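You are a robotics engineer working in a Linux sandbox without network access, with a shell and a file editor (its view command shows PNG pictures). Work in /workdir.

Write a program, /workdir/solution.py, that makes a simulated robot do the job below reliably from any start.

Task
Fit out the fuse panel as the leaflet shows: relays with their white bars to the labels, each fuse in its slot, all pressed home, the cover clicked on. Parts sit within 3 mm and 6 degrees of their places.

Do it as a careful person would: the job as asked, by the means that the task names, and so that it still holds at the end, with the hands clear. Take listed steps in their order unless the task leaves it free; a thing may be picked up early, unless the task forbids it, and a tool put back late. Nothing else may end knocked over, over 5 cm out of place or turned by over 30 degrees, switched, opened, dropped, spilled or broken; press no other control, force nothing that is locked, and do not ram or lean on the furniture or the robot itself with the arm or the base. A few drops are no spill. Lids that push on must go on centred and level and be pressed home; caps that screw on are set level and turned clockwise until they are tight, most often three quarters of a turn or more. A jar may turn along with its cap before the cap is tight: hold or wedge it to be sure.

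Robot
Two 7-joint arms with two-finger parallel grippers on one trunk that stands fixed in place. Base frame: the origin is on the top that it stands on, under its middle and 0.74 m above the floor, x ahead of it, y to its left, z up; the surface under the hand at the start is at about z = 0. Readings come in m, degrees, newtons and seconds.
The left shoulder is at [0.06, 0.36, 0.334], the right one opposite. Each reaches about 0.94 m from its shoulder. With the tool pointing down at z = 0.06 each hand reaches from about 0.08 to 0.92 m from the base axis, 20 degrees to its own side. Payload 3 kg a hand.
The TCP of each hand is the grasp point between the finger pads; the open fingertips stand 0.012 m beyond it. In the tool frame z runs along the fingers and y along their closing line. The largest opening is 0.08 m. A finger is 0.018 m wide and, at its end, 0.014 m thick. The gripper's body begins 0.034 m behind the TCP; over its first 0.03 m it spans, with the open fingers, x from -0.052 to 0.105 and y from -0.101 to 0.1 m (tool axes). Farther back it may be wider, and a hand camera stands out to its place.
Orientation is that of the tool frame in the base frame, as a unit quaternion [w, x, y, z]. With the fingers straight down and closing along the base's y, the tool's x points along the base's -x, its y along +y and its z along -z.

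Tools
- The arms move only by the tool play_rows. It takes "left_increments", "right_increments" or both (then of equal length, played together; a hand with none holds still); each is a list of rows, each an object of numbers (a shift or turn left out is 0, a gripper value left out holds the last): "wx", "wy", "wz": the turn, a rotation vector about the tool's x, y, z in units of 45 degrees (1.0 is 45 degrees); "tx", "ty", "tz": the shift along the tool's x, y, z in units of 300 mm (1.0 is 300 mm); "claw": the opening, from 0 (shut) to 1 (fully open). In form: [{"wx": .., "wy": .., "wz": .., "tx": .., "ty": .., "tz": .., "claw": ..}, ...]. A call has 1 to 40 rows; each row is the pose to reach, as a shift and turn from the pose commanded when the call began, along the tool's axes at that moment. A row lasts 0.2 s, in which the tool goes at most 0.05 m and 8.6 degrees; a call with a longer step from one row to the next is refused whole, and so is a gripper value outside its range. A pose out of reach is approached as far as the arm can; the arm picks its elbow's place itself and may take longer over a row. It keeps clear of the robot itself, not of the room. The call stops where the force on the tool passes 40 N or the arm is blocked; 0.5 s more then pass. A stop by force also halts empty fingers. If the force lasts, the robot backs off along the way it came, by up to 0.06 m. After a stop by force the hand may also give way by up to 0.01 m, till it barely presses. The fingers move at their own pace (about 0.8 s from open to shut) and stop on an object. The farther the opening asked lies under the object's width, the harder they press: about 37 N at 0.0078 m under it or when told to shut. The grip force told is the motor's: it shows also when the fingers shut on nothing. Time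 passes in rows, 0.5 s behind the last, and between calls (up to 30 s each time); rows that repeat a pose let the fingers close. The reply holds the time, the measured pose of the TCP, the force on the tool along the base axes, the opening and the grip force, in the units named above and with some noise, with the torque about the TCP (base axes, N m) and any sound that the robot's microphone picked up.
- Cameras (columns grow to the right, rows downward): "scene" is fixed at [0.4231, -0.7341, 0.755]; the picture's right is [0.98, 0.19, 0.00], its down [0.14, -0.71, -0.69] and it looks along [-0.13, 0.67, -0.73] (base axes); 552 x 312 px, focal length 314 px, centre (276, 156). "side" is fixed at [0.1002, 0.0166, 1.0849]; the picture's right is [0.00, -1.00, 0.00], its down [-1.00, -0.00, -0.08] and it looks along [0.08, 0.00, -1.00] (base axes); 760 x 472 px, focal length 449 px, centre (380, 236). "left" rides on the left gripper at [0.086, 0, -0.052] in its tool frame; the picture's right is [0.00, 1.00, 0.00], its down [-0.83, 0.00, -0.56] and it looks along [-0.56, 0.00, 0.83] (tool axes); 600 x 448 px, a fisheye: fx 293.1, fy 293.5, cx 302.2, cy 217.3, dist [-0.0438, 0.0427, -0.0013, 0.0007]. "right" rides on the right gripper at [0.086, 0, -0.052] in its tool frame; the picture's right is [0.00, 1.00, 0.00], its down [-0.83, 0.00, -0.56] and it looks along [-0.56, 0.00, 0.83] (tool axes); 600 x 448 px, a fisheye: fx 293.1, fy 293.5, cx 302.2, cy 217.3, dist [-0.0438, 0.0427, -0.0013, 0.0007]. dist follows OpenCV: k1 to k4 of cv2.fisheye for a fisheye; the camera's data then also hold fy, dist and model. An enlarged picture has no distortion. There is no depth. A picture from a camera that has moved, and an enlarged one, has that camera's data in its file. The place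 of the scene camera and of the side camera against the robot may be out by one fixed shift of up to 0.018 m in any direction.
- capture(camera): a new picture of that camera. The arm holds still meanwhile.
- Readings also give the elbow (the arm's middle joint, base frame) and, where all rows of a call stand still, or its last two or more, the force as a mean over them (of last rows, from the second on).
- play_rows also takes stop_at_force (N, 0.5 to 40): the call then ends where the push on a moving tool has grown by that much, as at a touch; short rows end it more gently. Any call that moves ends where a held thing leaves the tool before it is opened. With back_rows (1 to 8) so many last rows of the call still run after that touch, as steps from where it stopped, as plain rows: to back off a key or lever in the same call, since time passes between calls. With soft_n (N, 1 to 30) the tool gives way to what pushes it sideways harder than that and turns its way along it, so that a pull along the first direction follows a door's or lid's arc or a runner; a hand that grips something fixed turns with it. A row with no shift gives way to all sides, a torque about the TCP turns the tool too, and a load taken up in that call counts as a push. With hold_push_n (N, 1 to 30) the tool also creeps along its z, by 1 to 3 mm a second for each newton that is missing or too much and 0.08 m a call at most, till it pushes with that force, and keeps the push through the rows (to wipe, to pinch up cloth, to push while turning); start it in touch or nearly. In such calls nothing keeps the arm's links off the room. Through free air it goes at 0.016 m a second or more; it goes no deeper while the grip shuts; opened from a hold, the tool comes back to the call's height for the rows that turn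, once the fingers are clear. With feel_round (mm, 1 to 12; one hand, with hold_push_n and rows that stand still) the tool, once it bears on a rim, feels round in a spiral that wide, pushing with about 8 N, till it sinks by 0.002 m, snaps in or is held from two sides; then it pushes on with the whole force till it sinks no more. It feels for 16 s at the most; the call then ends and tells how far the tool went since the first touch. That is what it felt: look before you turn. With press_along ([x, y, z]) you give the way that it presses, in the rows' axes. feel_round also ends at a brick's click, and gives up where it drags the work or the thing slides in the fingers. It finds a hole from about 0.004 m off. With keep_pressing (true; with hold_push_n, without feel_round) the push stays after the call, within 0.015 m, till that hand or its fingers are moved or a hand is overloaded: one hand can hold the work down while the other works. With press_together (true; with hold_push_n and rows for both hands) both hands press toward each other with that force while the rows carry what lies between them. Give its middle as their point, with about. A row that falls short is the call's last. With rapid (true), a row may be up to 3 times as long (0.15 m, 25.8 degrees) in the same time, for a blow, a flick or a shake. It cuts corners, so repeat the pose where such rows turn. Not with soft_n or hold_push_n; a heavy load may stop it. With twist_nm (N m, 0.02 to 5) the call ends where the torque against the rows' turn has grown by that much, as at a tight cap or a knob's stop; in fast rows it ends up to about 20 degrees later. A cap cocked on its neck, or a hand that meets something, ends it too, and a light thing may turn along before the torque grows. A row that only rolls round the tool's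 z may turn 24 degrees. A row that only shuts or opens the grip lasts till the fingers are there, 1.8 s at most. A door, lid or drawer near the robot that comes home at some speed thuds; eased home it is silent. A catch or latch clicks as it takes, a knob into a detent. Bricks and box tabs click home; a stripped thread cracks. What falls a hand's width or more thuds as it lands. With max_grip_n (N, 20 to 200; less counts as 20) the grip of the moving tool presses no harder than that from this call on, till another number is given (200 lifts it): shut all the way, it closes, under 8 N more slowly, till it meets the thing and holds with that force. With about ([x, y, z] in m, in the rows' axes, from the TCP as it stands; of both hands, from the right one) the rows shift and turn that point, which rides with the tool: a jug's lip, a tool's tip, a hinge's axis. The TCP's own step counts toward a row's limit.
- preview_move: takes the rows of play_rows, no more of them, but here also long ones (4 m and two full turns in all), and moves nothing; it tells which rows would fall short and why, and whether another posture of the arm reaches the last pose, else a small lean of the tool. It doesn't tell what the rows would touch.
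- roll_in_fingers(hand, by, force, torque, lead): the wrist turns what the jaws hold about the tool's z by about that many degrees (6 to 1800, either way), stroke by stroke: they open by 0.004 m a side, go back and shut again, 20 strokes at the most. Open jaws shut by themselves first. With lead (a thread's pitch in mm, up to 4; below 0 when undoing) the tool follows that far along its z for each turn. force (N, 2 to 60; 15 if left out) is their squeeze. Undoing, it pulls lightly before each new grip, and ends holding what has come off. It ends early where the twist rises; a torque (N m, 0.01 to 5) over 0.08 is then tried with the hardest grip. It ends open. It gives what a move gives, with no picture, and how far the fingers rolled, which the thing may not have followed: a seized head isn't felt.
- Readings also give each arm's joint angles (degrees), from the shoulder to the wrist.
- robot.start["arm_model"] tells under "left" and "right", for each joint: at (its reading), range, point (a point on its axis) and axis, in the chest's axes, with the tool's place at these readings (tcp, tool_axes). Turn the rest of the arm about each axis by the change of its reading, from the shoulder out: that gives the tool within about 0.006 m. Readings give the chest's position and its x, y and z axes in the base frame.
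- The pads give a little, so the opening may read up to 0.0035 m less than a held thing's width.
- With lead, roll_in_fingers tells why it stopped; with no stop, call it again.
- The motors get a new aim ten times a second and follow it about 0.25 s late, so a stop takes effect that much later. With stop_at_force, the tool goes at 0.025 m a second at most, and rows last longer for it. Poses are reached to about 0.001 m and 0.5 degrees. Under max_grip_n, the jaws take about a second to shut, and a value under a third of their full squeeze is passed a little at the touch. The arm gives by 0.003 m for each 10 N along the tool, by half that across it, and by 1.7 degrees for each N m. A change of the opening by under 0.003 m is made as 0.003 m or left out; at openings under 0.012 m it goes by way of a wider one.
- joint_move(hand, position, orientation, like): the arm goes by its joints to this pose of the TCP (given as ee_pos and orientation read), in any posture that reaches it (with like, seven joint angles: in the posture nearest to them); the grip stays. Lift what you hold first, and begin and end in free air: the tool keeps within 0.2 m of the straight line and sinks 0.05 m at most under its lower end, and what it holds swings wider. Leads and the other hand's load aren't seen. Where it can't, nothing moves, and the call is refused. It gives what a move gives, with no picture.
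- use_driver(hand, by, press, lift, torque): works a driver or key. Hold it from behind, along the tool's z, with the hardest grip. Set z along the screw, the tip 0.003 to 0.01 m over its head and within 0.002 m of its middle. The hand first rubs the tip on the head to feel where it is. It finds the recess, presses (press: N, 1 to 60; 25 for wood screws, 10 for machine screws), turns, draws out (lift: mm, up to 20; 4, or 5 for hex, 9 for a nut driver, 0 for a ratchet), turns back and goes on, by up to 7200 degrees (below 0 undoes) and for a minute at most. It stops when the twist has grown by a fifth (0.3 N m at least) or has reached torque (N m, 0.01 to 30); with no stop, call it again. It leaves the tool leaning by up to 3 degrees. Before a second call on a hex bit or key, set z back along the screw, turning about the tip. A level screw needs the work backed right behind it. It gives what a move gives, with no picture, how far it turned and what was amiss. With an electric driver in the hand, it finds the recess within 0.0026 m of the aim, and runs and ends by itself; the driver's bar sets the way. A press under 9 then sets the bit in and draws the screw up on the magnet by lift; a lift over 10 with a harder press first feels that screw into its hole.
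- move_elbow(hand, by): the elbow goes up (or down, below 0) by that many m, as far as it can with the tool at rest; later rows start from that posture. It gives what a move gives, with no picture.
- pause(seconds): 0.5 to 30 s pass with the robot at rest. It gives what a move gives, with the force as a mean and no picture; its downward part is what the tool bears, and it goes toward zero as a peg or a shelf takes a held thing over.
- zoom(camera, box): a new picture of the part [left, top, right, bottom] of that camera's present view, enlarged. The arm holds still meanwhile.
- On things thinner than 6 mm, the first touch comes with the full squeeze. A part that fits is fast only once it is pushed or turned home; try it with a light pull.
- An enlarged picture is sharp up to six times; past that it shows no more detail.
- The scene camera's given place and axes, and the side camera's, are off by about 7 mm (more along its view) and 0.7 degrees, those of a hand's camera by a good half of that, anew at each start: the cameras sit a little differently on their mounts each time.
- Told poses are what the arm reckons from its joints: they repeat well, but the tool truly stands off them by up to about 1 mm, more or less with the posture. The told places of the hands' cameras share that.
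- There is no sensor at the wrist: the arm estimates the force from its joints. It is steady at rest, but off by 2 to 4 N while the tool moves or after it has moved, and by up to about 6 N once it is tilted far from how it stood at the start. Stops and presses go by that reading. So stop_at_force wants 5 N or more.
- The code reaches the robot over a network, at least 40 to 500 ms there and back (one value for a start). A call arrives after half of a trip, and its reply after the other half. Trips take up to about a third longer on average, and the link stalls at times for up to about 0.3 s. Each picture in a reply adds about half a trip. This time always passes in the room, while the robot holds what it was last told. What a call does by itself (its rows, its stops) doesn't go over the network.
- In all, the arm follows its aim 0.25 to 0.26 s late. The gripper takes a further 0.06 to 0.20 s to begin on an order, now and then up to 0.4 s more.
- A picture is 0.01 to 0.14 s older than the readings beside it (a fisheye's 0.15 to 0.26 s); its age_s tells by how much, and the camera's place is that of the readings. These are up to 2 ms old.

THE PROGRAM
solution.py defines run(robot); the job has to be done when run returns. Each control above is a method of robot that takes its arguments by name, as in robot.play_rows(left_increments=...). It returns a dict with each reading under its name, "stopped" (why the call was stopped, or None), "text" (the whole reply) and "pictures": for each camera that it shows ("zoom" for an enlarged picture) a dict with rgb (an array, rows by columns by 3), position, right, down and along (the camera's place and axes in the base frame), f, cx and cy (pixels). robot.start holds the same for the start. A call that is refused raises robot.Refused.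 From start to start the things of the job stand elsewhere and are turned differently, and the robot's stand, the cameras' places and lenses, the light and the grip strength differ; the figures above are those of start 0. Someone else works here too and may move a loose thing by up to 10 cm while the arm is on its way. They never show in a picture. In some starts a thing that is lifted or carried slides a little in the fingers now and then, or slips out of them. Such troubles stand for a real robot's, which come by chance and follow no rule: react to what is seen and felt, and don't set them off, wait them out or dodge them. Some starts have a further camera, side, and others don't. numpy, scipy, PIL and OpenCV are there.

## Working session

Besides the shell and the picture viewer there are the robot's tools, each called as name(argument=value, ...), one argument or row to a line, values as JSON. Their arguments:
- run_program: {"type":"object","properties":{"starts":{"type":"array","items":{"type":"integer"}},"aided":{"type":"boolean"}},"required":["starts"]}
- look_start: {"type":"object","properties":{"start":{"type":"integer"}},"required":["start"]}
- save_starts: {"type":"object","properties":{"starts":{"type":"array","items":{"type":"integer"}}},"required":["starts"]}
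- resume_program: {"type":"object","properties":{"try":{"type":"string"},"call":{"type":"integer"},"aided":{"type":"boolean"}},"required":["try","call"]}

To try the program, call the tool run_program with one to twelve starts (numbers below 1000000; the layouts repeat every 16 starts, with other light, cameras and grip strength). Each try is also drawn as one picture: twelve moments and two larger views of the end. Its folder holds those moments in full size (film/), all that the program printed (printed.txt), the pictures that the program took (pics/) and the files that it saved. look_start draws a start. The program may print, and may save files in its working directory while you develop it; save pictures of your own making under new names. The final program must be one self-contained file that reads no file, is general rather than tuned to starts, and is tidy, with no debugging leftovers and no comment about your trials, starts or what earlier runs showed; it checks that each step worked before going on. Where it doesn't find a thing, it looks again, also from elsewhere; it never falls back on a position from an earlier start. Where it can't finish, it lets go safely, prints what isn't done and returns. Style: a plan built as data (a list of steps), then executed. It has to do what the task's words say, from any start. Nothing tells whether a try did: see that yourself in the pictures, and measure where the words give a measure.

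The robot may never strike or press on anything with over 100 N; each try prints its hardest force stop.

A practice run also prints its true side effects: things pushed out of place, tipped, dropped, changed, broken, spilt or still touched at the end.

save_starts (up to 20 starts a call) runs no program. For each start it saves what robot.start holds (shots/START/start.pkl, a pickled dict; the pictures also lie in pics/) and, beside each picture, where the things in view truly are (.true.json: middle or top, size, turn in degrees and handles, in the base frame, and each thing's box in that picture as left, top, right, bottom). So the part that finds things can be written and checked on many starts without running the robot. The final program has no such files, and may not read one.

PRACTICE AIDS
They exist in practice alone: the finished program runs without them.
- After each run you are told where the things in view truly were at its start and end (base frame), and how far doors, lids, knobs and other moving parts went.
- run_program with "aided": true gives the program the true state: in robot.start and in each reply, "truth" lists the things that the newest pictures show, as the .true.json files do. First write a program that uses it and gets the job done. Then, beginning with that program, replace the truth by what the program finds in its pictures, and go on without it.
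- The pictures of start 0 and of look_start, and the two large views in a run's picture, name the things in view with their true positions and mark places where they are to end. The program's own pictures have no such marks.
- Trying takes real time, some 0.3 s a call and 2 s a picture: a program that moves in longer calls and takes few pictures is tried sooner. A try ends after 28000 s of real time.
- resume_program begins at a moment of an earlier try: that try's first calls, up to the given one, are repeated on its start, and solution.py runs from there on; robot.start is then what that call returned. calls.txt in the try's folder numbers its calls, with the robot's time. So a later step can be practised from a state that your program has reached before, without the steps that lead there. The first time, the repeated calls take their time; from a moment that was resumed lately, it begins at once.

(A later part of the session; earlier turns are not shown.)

View /workdir/runs/002_start0/pics/005_zoom.png

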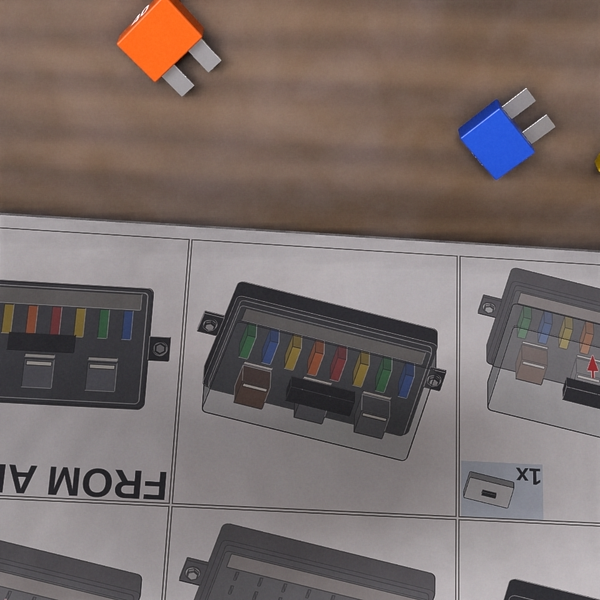

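View /workdir/runs/002_start0/pics/004_right.png

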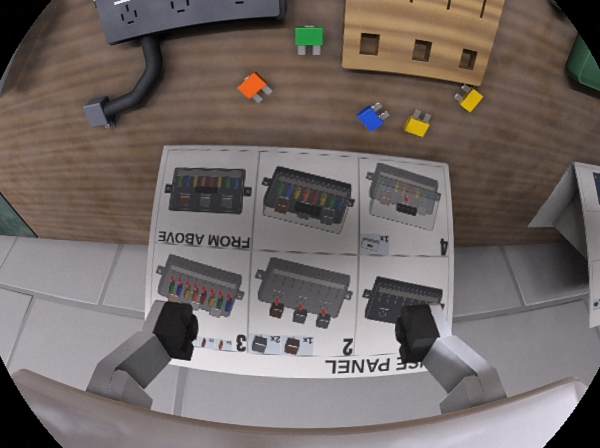

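View /workdir/runs/002_start0/pics/009_zoom.png

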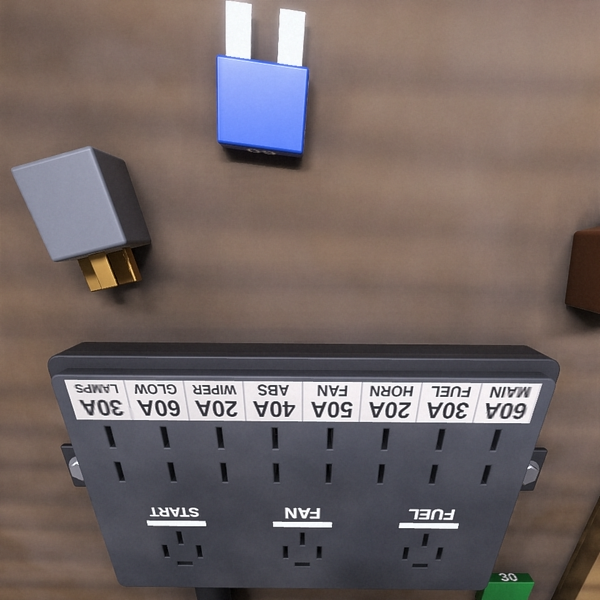

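View /workdir/runs/002_start0/film.png

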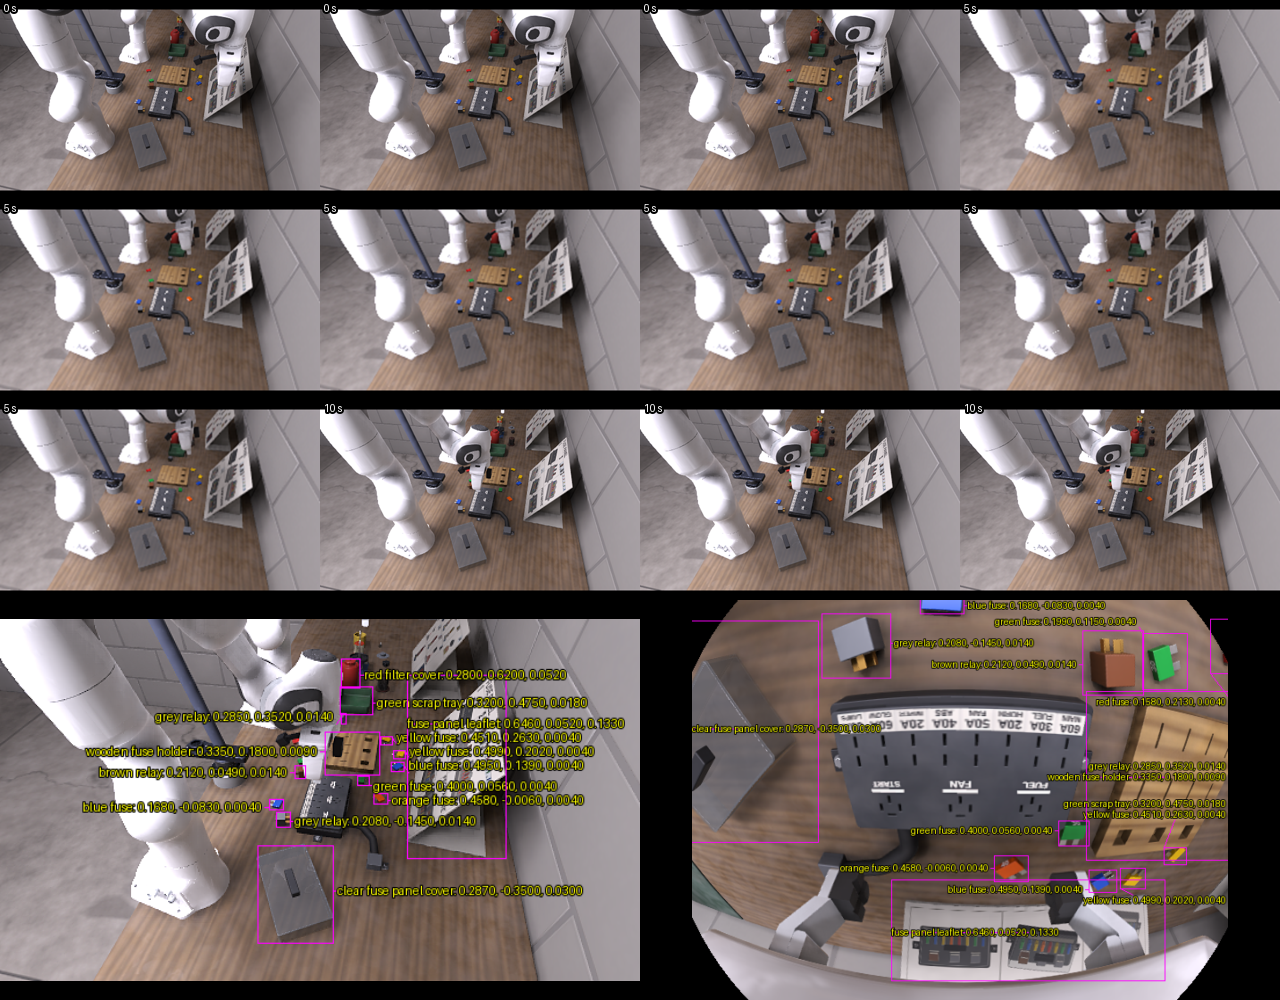

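```bash
cd /workdir; cat > solution.py <<'EOF'
import numpy as np, pickle
from scipy.spatial.transform import Rotation as Rot
def quat(R):
    q=Rot.from_matrix(R).as_quat(); return [float(q[3]),float(q[0]),float(q[1]),float(q[2])]
def down(yaw,tilt=0):
    R0=np.array([[-1,0,0],[0,1,0],[0,0,-1.]])
    return Rot.from_euler('z',yaw,degrees=True).as_matrix()@R0@Rot.from_euler('y',tilt,degrees=True).as_matrix()
def run(robot):
    out=[]
    def z(cam,box):
        r=robot.zoom(camera=cam,box=box); out.append(r); return r
    def jm(h,p,R):
        r=robot.joint_move(hand=h,position=p,orientation=quat(R)); print(h,r[h+'_ee_pos'],r[h+'_joint angles'],r['stopped']); out.append(r)
    jm('right',[0.35,-0.30,0.30],down(90,-50))
    jm('left',[0.35,0.05,0.26],down(0))
    r=robot.capture(camera='right'); out.append(r)
    z('right',[200,110,400,310])
    jm('left',[0.35,0.05,0.26],down(-90))
    z('right',[200,110,400,310])
    jm('left',[0.35,0.05,0.26],down(-90,-90))
    z('right',[200,110,400,310])
    r=robot.play_rows(left_increments=[{'claw':0.1}]*3); out.append(r)
    z('right',[200,110,400,310])
    r=robot.capture(camera='left'); out.append(r)
    z('left',[230,240,380,390])
    jm('left',[0.35,0.05,0.26],down(-90))
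    z('right',[200,110,400,310])
    pickle.dump(out,open('out.pkl','wb'))
EOF
```

```text
(no output)
```

run_program(
  starts=[0],
)

```text
start 0: the program ran to its end; ended at 22 s after 14 calls; force stops 0; side effects: none; picture: runs/003_start0/film.png
truly, at the start (base frame, m): blue fuse middle [0.168, -0.083, 0.004], turned 174.0 degrees; green fuse middle [0.199, 0.115, 0.004], turned 119.0 degrees; yellow fuse middle [0.499, 0.202, 0.004], turned -14.0 degrees; red fuse middle [0.158, 0.213, 0.004], turned -62.0 degrees; orange fuse middle [0.458, -0.006, 0.004], turned 40.0 degrees; yellow fuse middle [0.451, 0.263, 0.004], turned -114.0 degrees; blue fuse middle [0.495, 0.139, 0.004], turned 134.0 degrees; green fuse middle [0.4, 0.056, 0.004], turned 0.0 degrees; grey relay middle [0.285, 0.352, 0.014], turned -101.0 degrees; grey relay middle [0.208, -0.145, 0.014], turned 11.0 degrees; brown relay middle [0.212, 0.049, 0.014], turned -169.0 degrees; clear fuse panel cover middle [0.287, -0.35, 0.03], turned 120.0 degrees; fuse panel leaflet middle [0.646, 0.052, 0.133], turned -94.0 degrees; wooden fuse holder middle [0.335, 0.18, 0.009], turned -90.0 degrees; green scrap tray middle [0.32, 0.475, 0.018], turned -90.0 degrees
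truly, at the end (base frame, m): blue fuse middle [0.168, -0.083, 0.004], turned 174.0 degrees; green fuse middle [0.199, 0.115, 0.004], turned 119.0 degrees; yellow fuse middle [0.499, 0.202, 0.004], turned -14.0 degrees; red fuse middle [0.158, 0.213, 0.004], turned -62.0 degrees; orange fuse middle [0.458, -0.006, 0.004], turned 40.0 degrees; yellow fuse middle [0.451, 0.263, 0.004], turned -114.0 degrees; blue fuse middle [0.495, 0.139, 0.004], turned 134.0 degrees; green fuse middle [0.4, 0.056, 0.004], turned 0.0 degrees; grey relay middle [0.285, 0.352, 0.014], turned -101.0 degrees; grey relay middle [0.208, -0.145, 0.014], turned 11.0 degrees; brown relay middle [0.212, 0.049, 0.014], turned -169.0 degrees; clear fuse panel cover middle [0.287, -0.35, 0.03], turned 120.0 degrees; wooden fuse holder middle [0.335, 0.18, 0.009], turned -90.0 degrees; fuse panel leaflet middle [0.646, 0.052, 0.133], turned -94.0 degrees
right [0.35, -0.3, 0.3] [-19.7, -38.1, 3.3, 164.0, 50.1, 79.6, -129.0] None
left [0.3492, 0.0498, 0.2598] [18.6, -17.7, 28.4, 147.1, 11.2, 49.1, 38.6] None
left [0.3503, 0.0501, 0.2602] [80.4, -18.6, -33.5, 147.0, -13.6, 49.4, -32.8] None
left [0.3508, 0.0497, 0.2599] [40.5, -7.2, -18.8, 162.4, 109.0, 79.1, -158.0] None
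left [0.3501, 0.0499, 0.2602] [5.1, -20.7, 41.7, 146.7, 17.8, 50.3, -56.8] None
```

```bash
cd /workdir; ls runs/003_start0/pics/*.png; python3 -c "
import cv2, numpy as np,glob
fs=sorted(glob.glob('runs/003_start0/pics/*zoom.png'))
ims=[cv2.imread(f) for f in fs]
cv2.imwrite('v/a.png',np.vstack([np.hstack(ims[:3]),np.hstack(ims[3:6])]))
"
```

```text
runs/003_start0/pics/000_left.png
runs/003_start0/pics/000_right.png
runs/003_start0/pics/000_scene.png
runs/003_start0/pics/000_side.png
runs/003_start0/pics/004_right.png
runs/003_start0/pics/005_zoom.png
runs/003_start0/pics/007_zoom.png
runs/003_start0/pics/010_zoom.png
runs/003_start0/pics/012_zoom.png
runs/003_start0/pics/013_left.png
runs/003_start0/pics/014_zoom.png
runs/003_start0/pics/017_zoom.png
```

View /workdir/v/a.png

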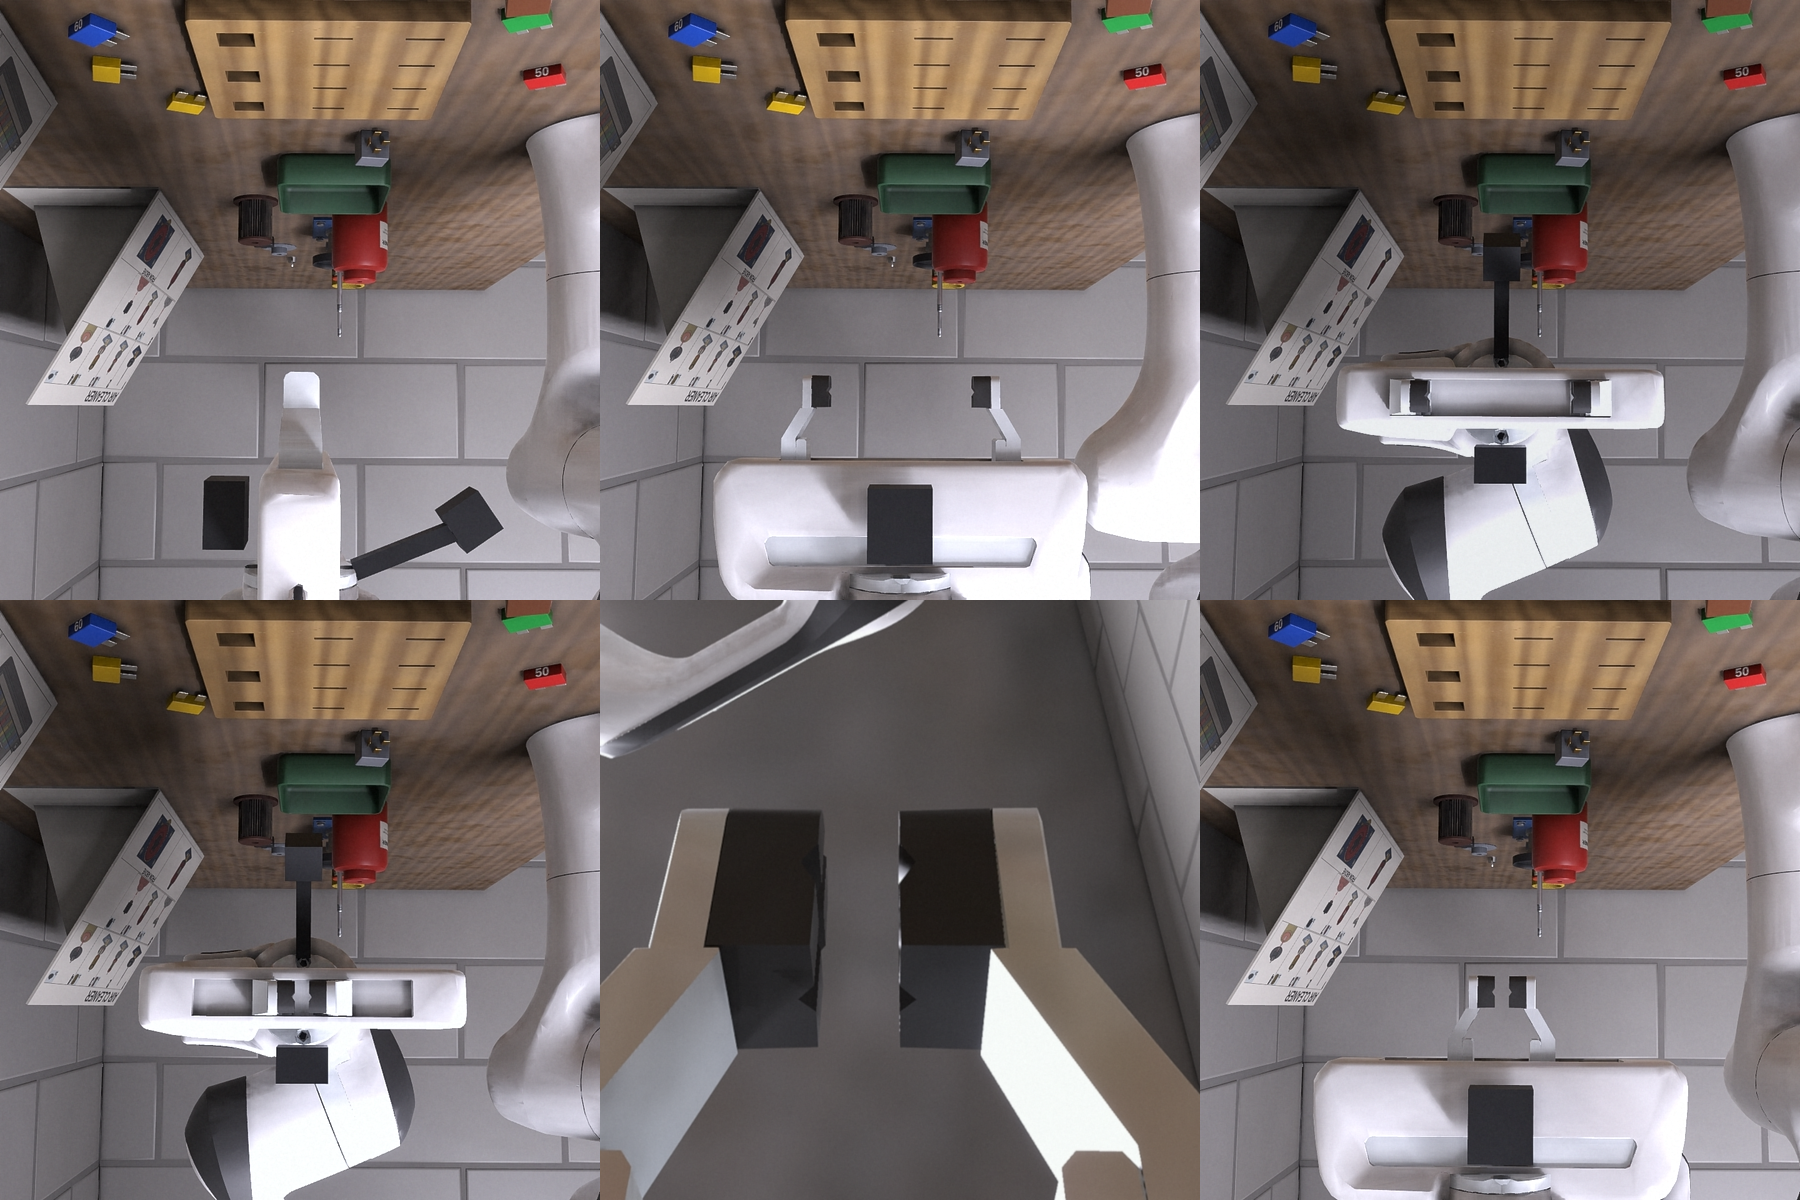

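```bash
cd /workdir; python3 - <<'EOF'
import pickle, json, glob, numpy as np
for i in range(16):
    s=pickle.load(open(f'shots/{i}/start.pkl','rb'))
    T={}
    for f in sorted(glob.glob(f'shots/{i}/pics/*.true.json')):
        for t in json.load(open(f))['things']:
            T.setdefault(t['name'],{})[tuple(t['centre'])]=t
    g=lambda n:[(c[:2],t['yaw']) for c,t in T.get(n,{}).items()]
    print(i,s['chest position'],s['left_ee_pos'],s['right_ee_pos'],'f',s['pictures']['left']['f'],s['pictures']['right']['f'],s['pictures']['left']['rgb'].shape,'H',g('wooden fuse holder'),'C',g('clear fuse panel cover'),'L',g('fuse panel leaflet'), s['arm_model']['left']['point'][0])
EOF
```

```text
0 [-0.0, 0.0001, 0.3342] [0.5571, 0.2881, 0.3287] [0.5535, -0.1687, 0.304] f 293.1 293.1 (448, 600, 3) H [((0.335, 0.18), -90.0)] C [((0.287, -0.35), 120.0)] L [((0.646, 0.052), -94.0)] [0.06, 0.36, 0.0]
1 [0.0001, -0.0, 0.3339] [0.5065, 0.3215, 0.286] [0.6943, -0.3601, 0.2858] f 293.1 293.1 (448, 600, 3) H [((0.335, 0.18), -90.0)] C [((0.238, -0.318), -52.0)] L [((0.644, 0.056), -90.0)] [0.06, 0.36, 0.0]
2 [0.0, -0.0002, 0.3339] [0.6488, 0.1773, 0.3194] [0.5783, -0.2776, 0.2711] f 293.1 293.1 (448, 600, 3) H [] C [((0.295, -0.557), 36.0)] L [((0.66, -0.116), -93.0)] [0.06, 0.36, 0.0]
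3 [0.0, -0.0001, 0.334] [0.5645, 0.1843, 0.2963] [0.4738, -0.2621, 0.29] f 293.1 293.1 (448, 600, 3) H [((0.335, -0.02), -90.0)] C [((0.35, -0.561), 118.0)] L [((0.658, -0.268), -89.0)] [0.06, 0.36, 0.0]
4 [-0.0001, 0.0001, 0.334] [0.5751, 0.1876, 0.3345] [0.5003, -0.2695, 0.3313] f 293.1 293.1 (448, 600, 3) H [((0.335, 0.08), -90.0)] C [((0.351, -0.53), -140.0)] L [((0.649, -0.167), -92.0)] [0.06, 0.36, 0.0]
5 [-0.0001, -0.0, 0.334] [0.6391, 0.0987, 0.3185] [0.6024, -0.3523, 0.2888] f 293.1 293.1 (448, 600, 3) H [((0.335, 0.13), -90.0)] C [((0.279, -0.355), 2.0)] L [((0.652, -0.152), -82.0)] [0.06, 0.36, 0.0]
6 [0.0001, 0.0001, 0.334] [0.4845, -0.0237, 0.3384] [0.5291, -0.4332, 0.311] f 293.1 293.1 (448, 600, 3) H [((0.335, -0.02), -90.0)] C [((0.391, -0.583), -144.0)] L [((0.649, -0.191), -89.0)] [0.06, 0.36, 0.0]
7 [0.0, 0.0002, 0.3339] [0.6568, 0.1173, 0.357] [0.4804, -0.3806, 0.2916] f 293.1 293.1 (448, 600, 3) H [] C [((0.306, -0.491), -93.0)] L [((0.64, -0.147), -88.0)] [0.06, 0.36, 0.0]
8 [0.0, -0.0001, 0.334] [0.325, 0.4605, 0.3437] [0.636, 0.0011, 0.351] f 293.1 293.1 (448, 600, 3) H [((0.335, 0.28), -90.0)] C [((0.179, -0.175), -19.0)] L [((0.647, 0.106), -86.0)] [0.06, 0.36, 0.0]
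9 [0.0001, -0.0002, 0.3338] [0.5447, 0.0826, 0.2943] [0.5197, -0.3635, 0.3039] f 293.1 293.1 (448, 600, 3) H [((0.335, 0.08), -90.0)] C [((0.334, -0.441), 21.0)] L [((0.632, -0.192), -83.0)] [0.06, 0.36, 0.0]
10 [0.0002, -0.0002, 0.334] [0.5622, -0.0461, 0.2617] [0.4295, -0.5231, 0.3572] f 293.1 293.1 (448, 600, 3) H [((0.285, -0.02), -90.0)] C [((0.203, -0.605), -58.0)] L [((0.605, -0.194), -96.0)] [0.06, 0.36, 0.0]
11 [-0.0001, 0.0001, 0.334] [0.6305, -0.0153, 0.2656] [0.417, -0.4461, 0.3568] f 293.1 293.1 (448, 600, 3) H [((0.335, -0.02), -90.0)] C [((0.347, -0.486), -17.0)] L [((0.651, -0.177), -95.0)] [0.06, 0.36, 0.0]
12 [0.0001, 0.0001, 0.3341] [0.5243, 0.0635, 0.3231] [0.4279, -0.4572, 0.3572] f 293.1 293.1 (448, 600, 3) H [((0.335, -0.12), -90.0)] C [((0.142, -0.559), 151.0)] L [((0.649, -0.295), -85.0)] [0.06, 0.36, 0.0]
13 [0.0, -0.0001, 0.3339] [0.4964, 0.1437, 0.2554] [0.5446, -0.2787, 0.2487] f 293.1 293.1 (448, 600, 3) H [((0.335, 0.08), -90.0)] C [((0.307, -0.454), 133.0)] L [((0.607, -0.051), -91.0)] [0.06, 0.36, 0.0]
14 [-0.0001, -0.0001, 0.3339] [0.5219, 0.1895, 0.2659] [0.6225, -0.2926, 0.285] f 293.1 293.1 (448, 600, 3) H [((0.335, 0.08), -90.0)] C [((0.405, -0.478), -178.0)] L [((0.619, -0.177), -91.0)] [0.06, 0.36, 0.0]
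15 [0.0001, -0.0, 0.3339] [0.5771, 0.1057, 0.3501] [0.5203, -0.4489, 0.2729] f 293.1 293.1 (448, 600, 3) H [((0.335, 0.08), -90.0)] C [((0.218, -0.533), 22.0)] L [((0.664, -0.139), -91.0)] [0.06, 0.36, 0.0]
```

```bash
cd /workdir; mkdir -p dev; cat > dev/lib.py <<'EOF'
import numpy as np, cv2, pickle
from scipy.spatial.transform import Rotation as Rot
def quat(R):
    q=Rot.from_matrix(R).as_quat(); return [float(q[3]),float(q[0]),float(q[1]),float(q[2])]
def mat(q): return Rot.from_quat([q[1],q[2],q[3],q[0]]).as_matrix()
def rot(a,d): return Rot.from_euler(a,d,degrees=True).as_matrix()
def down(yaw,tilt=0):
    return rot('z',yaw)@np.diag([-1.,1,-1])@rot('y',tilt)
def camR(p): return np.array([p['right'],p['down'],p['along']]).T
def project(p,X):
    c=(np.asarray(X,float)-p['position'])@camR(p)
    if p.get('model')=='fisheye':
        r=np.hypot(c[...,0],c[...,1])+1e-12; th=np.arctan2(r,c[...,2]); k=p['dist']
        d=th*(1+k[0]*th**2+k[1]*th**4+k[2]*th**6+k[3]*th**8)/r
        return np.stack([p['cx']+p['f']*d*c[...,0],p['cy']+p['fy']*d*c[...,1]],-1)
    return np.stack([p['cx']+p['f']*c[...,0]/c[...,2],p['cy']+p['f']*c[...,1]/c[...,2]],-1)
def ray(p,uv):
    uv=np.asarray(uv,float)
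    d=np.stack([(uv[...,0]-p['cx'])/p['f'],(uv[...,1]-p['cy'])/p['f'],np.ones(uv.shape[:-1])],-1)
    return d@camR(p).T
def onplane(p,uv,z):
    d=ray(p,uv); return p['position']+d*((z-p['position'][2])/d[...,2:3])
def ortho(p,x0,x1,y0,y1,z,res):
    xs=np.arange(x1,x0,-res); ys=np.arange(y1,y0,-res)
    X,Y=np.meshgrid(xs,ys,indexing='ij')
    uv=project(p,np.stack([X,Y,np.full_like(X,z)],-1)).astype(np.float32)
    return cv2.remap(p['rgb'],uv[...,0],uv[...,1],cv2.INTER_CUBIC)
CAMP=np.array([0.086,0,-0.052]); CAMR=np.array([[0,1,0],[-0.8269,0,-0.5624],[-0.5624,0,0.8269]]).T
class Bot:
    def __init__(s,robot):
        s.r=robot; s.st=dict(robot.start); s.log=[]; s.cmd={h:s.pose(h) for h in('left','right')}
    def call(s,n,**k):
        r=getattr(s.r,n)(**k); s.st.update({a:b for a,b in r.items() if a!='pictures'}); s.last=r; return r
    def pose(s,h): return np.array(s.st[h+'_ee_pos']),mat(s.st[h+'_orientation'])
    def info(s,h):
        r=s.st; ex=[l for l in s.last['text'].split('\n') if not l.startswith(('left_','right_','chest','t:','left joints','right joints'))]
        print(h,'t',r['t'],r[h+'_ee_pos'],'q',r[h+'_joint angles'],'F',r[h+'_ft_force'],'o',r[h+'_opening'],r[h+'_grip_force'],r['stopped'],ex)
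    def jm(s,h,p,R,like=None):
        k={} if like is None else {'like':[float(x) for x in like]}
        try: s.call('joint_move',hand=h,position=[float(x) for x in p],orientation=quat(R),**k)
        except s.r.Refused as e: print('REFUSED',h,p,e); return False
        s.cmd[h]=(np.array(p,float),R); s.info(h); return True
    def rows(s,h,p,R=None,step=0.03,ang=8.,claw=None,hold=0):
        p0,R0=s.cmd[h]; R=R0 if R is None else R
        d=R0.T@(np.array(p)-p0); w=Rot.from_matrix(R0.T@R).as_rotvec(degrees=True)
        n=int(max(1,np.ceil(np.linalg.norm(d)/step),np.ceil(np.linalg.norm(w)/ang)))
        rows=[]
        for a in list(np.arange(1,n+1)/n)+[1]*hold:
            r=dict(zip(['tx','ty','tz','wx','wy','wz'],[float(v) for v in np.r_[d*a/0.3,w*a/45]]))
            if claw is not None: r['claw']=claw/0.08
            rows.append(r)
        return rows
    def mv(s,h,p,R=None,step=0.03,ang=8.,claw=None,hold=0,**k):
        r=s.call('play_rows',**{h+'_increments':s.rows(h,p,R,step,ang,claw,hold)},**k)
        s.cmd[h]=s.pose(h) if r['stopped'] or k.get('hold_push_n') else (np.array(p,float),s.cmd[h][1] if R is None else R)
        s.info(h); return r
    def grip(s,h,w,**k): return s.mv(h,s.cmd[h][0],claw=w,**k)
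    def cam(s,h):
        p,R=s.pose(h); c=dict(s.r.start['pictures'][h]); Rc=R@CAMR
        c.update(position=p+R@CAMP,right=Rc[:,0],down=Rc[:,1],along=Rc[:,2]); return c
    def look(s,h,X=None,rad=None,tag=''):
        if X is None: p=s.call('capture',camera=h)['pictures'][h]
        else:
            c=s.cam(h); uv=project(c,X); r=max(8,c['f']*rad/np.linalg.norm(np.array(X)-c['position']))
            H,W=c['rgb'].shape[:2]
            box=[int(max(0,uv[0]-r)),int(max(0,uv[1]-r)),int(min(W,uv[0]+r)),int(min(H,uv[1]+r))]
            p=s.call('zoom',camera=h,box=box)['pictures']['zoom']
        p=dict(p); p.update(hand=h,tag=tag,pose=s.pose(h),st={k:v for k,v in s.st.items() if k not in('text','arm_model','pictures')}); s.log.append(p); return p
    def save(s): pickle.dump(s.log,open('log.pkl','wb'))
def aim(X,yaw,tilt,dist):
    R=down(yaw,tilt); return np.array(X)-R@CAMR[:,2]*dist-R@CAMP,R
EOF
cat > solution.py <<'EOF'
import sys; sys.path.insert(0,'/workdir/dev')
from lib import *
def run(robot):
    b=Bot(robot)
    P=np.array([0.318,-0.07,0.03])
    b.jm('left',[0.35,0.40,0.35],down(0))
    for yaw,tilt,d in [(0,34,0.3),(0,0,0.25),(-45,10,0.25),(45,0,0.22),(90,34,0.22),(90,-10,0.22),(135,10,0.25),(180,0,0.25),(180,34,0.3),(225,10,0.25)]:
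        if b.jm('right',*aim(P,yaw,tilt,d)): b.look('right',P,0.11,'panel')
    b.jm('right',*aim([0.335,0.18,0.018],90,34,0.25)); b.look('right',[0.335,0.18,0.018],0.11,'holder')
    C=[0.287,-0.35,0.03]
    for yaw,tilt,d in [(90,34,0.3),(180,0,0.3),(180,-20,0.3),(120,-10,0.3)]:
        if b.jm('right',*aim(C,yaw,tilt,d)): b.look('right',C,0.13,'cover')
    b.jm('right',*aim([0.03,0,0.08],135,-20,0.35)); b.look('right',[0.03,0,0.08],0.13,'post')
    b.jm('right',*aim([0.03,0,0.08],90,-20,0.35)); b.look('right',[0.03,0,0.08],0.13,'post')
    b.jm('right',[0.35,-0.35,0.3],down(70,-30)); b.look('right',tag='leaf')
    b.save()
EOF
```

```text
(no output)
```

run_program(
  starts=[0],
)

```text
start 0: the program ran to its end; ended at 52 s after 37 calls; force stops 0; side effects: none; picture: runs/004_start0/film.png
truly, at the start (base frame, m): blue fuse middle [0.168, -0.083, 0.004], turned 174.0 degrees; green fuse middle [0.199, 0.115, 0.004], turned 119.0 degrees; yellow fuse middle [0.499, 0.202, 0.004], turned -14.0 degrees; red fuse middle [0.158, 0.213, 0.004], turned -62.0 degrees; orange fuse middle [0.458, -0.006, 0.004], turned 40.0 degrees; yellow fuse middle [0.451, 0.263, 0.004], turned -114.0 degrees; blue fuse middle [0.495, 0.139, 0.004], turned 134.0 degrees; green fuse middle [0.4, 0.056, 0.004], turned 0.0 degrees; grey relay middle [0.285, 0.352, 0.014], turned -101.0 degrees; grey relay middle [0.208, -0.145, 0.014], turned 11.0 degrees; brown relay middle [0.212, 0.049, 0.014], turned -169.0 degrees; clear fuse panel cover middle [0.287, -0.35, 0.03], turned 120.0 degrees; fuse panel leaflet middle [0.646, 0.052, 0.133], turned -94.0 degrees; wooden fuse holder middle [0.335, 0.18, 0.009], turned -90.0 degrees; green scrap tray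 middle [0.32, 0.475, 0.018], turned -90.0 degrees
truly, at the end (base frame, m): blue fuse middle [0.168, -0.083, 0.004], turned 174.0 degrees; green fuse middle [0.199, 0.115, 0.004], turned 119.0 degrees; yellow fuse middle [0.499, 0.202, 0.004], turned -14.0 degrees; red fuse middle [0.158, 0.213, 0.004], turned -62.0 degrees; orange fuse middle [0.458, -0.006, 0.004], turned 40.0 degrees; yellow fuse middle [0.451, 0.263, 0.004], turned -114.0 degrees; blue fuse middle [0.495, 0.139, 0.004], turned 134.0 degrees; green fuse middle [0.4, 0.056, 0.004], turned 0.0 degrees; grey relay middle [0.285, 0.352, 0.014], turned -101.0 degrees; grey relay middle [0.208, -0.145, 0.014], turned 11.0 degrees; brown relay middle [0.212, 0.049, 0.014], turned -169.0 degrees; clear fuse panel cover middle [0.287, -0.35, 0.03], turned 120.0 degrees; green scrap tray middle [0.32, 0.475, 0.018], turned -90.0 degrees; red filter cover middle [0.28, 0.62, 0.052], turned -90.0 degrees; dirty paper filter middle [0.415, 0.61, 0.028], turned -90.0 degrees; wooden fuse holder middle [0.335, 0.18, 0.009], turned -90.0 degrees
left t 2.1 [0.3497, 0.4004, 0.3501] q [-10.9, -49.3, 2.6, 158.1, 2.1, 71.1, -10.0] F [1.0, 0.7, 0.1] o 0.0801 0.1 None []
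right t 3.8 [0.3589, -0.0702, 0.2386] q [22.5, 1.3, 13.3, 130.5, 19.1, 77.9, 26.9] F [2.2, -0.9, -0.3] o 0.0801 0.0 None []
right t 6.3 [0.2633, -0.0706, 0.1844] q [9.5, -26.7, 51.5, 161.9, 32.6, 40.2, 31.9] F [0.7, 1.2, 0.7] o 0.0801 0.0 None []
right t 8.5 [0.2993, -0.0511, 0.192] q [-1.2, -20.3, 53.5, 155.0, 39.4, 43.8, 65.5] F [0.7, -0.9, -0.2] o 0.0801 0.2 None []
right t 11.4 [0.2918, -0.0967, 0.1599] q [41.1, -14.5, 8.6, 164.8, 4.5, 29.5, 0.2] F [1.2, 0.4, 0.6] o 0.0801 0.0 None []
right t 13.8 [0.318, -0.0283, 0.1587] q [57.6, 10.9, 1.3, 131.1, -18.3, 69.0, -19.9] F [1.0, -1.0, -1.4] o 0.0801 0.0 None []
right t 17.2 [0.3182, -0.1301, 0.1513] q [-12.0, -25.4, 61.9, 165.1, 59.1, 34.2, -93.2] F [1.0, 1.1, 0.3] o 0.0801 0.1 None []
right t 19.5 [0.3368, -0.0892, 0.1918] q [-12.7, -27.4, 65.2, 156.3, 23.9, 39.5, -104.3] F [0.3, -0.5, -2.1] o 0.0801 0.1 None []
right t 22.1 [0.3731, -0.0697, 0.1847] q [16.7, -6.7, 26.7, 150.5, 5.4, 35.7, -141.2] F [0.9, -0.6, 1.5] o 0.0801 0.1 None []
right t 25.0 [0.2769, -0.07, 0.2389] q [56.4, -29.8, 3.8, 167.5, -52.0, 35.4, -78.2] F [2.4, -0.3, -1.1] o 0.0801 0.1 None []
right t 28.4 [0.3369, -0.0511, 0.1914] q [79.8, -13.7, -35.1, 158.7, -19.9, 23.7, -162.5] F [-0.3, -0.6, 1.6] o 0.0801 0.0 None []
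REFUSED right [0.335      0.22125567 0.17680477] it found no way there; nothing moved
right t 33.8 [0.287, -0.3095, 0.2388] q [69.2, -49.1, -35.9, 167.9, -46.7, 89.7, -24.6] F [1.9, 1.3, -1.5] o 0.0801 0.1 None []
right t 37.7 [0.3698, -0.35, 0.2259] q [67.0, -78.1, -67.4, 162.3, -65.1, 85.4, -129.2] F [-0.1, 0.6, 0.3] o 0.0801 0.0 None []
right t 39.8 [0.4319, -0.3497, 0.1864] q [88.7, -63.4, -83.9, 141.0, -53.3, 87.2, -134.9] F [0.0, 0.4, 0.8] o 0.0801 0.0 None []
right t 42.6 [0.3443, -0.4501, 0.2088] q [44.3, -72.4, -71.3, 161.5, -56.7, 79.7, -95.2] F [1.2, 0.3, 0.7] o 0.0801 0.1 None []
right t 47.3 [0.1613, -0.1312, 0.2652] q [6.0, -78.1, 44.0, 172.0, 59.8, 95.1, -123.6] F [1.2, -1.5, 2.6] o 0.0801 0.1 None []
REFUSED right [ 0.03       -0.18535624  0.26518761] it found no way there; nothing moved
right t 51.2 [0.35, -0.35, 0.3] q [-52.7, -59.8, 33.3, 165.8, 57.0, 86.0, -119.7] F [-0.1, 0.5, 1.8] o 0.0801 0.1 None []
```

```bash
cd /workdir; cat > dev/sheet.py <<'EOF'
import sys,pickle,cv2,numpy as np
def sheet(ims,out,cols=4,size=450,labels=None):
    t=[]
    for k,i in enumerate(ims):
        s=size/max(i.shape[:2]); i=cv2.resize(i,None,fx=s,fy=s,interpolation=cv2.INTER_AREA if s<1 else cv2.INTER_CUBIC)
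        if i.ndim==2: i=np.dstack([i]*3)
        c=np.zeros((size,size,3),np.uint8); c[:i.shape[0],:i.shape[1]]=i[:size,:size]
        if labels: cv2.putText(c,str(labels[k]),(3,14),0,0.5,(255,255,0),1)
        t.append(c)
    while len(t)%cols: t.append(np.zeros_like(t[0]))
    cv2.imwrite(out,np.vstack([np.hstack(t[i:i+cols]) for i in range(0,len(t),cols)])[...,::-1])
if __name__=='__main__':
    L=pickle.load(open(sys.argv[1],'rb')); idx=eval(sys.argv[2]) if len(sys.argv)>2 else range(len(L))
    sheet([L[i]['rgb'] for i in idx],'/workdir/v/a.png',int(sys.argv[3]) if len(sys.argv)>3 else 4,int(sys.argv[4]) if len(sys.argv)>4 else 450,[f"{i} {L[i].get('tag','')}" for i in idx])
EOF
python3 dev/sheet.py runs/004_start0/log.pkl
```

```text
(no output)
```

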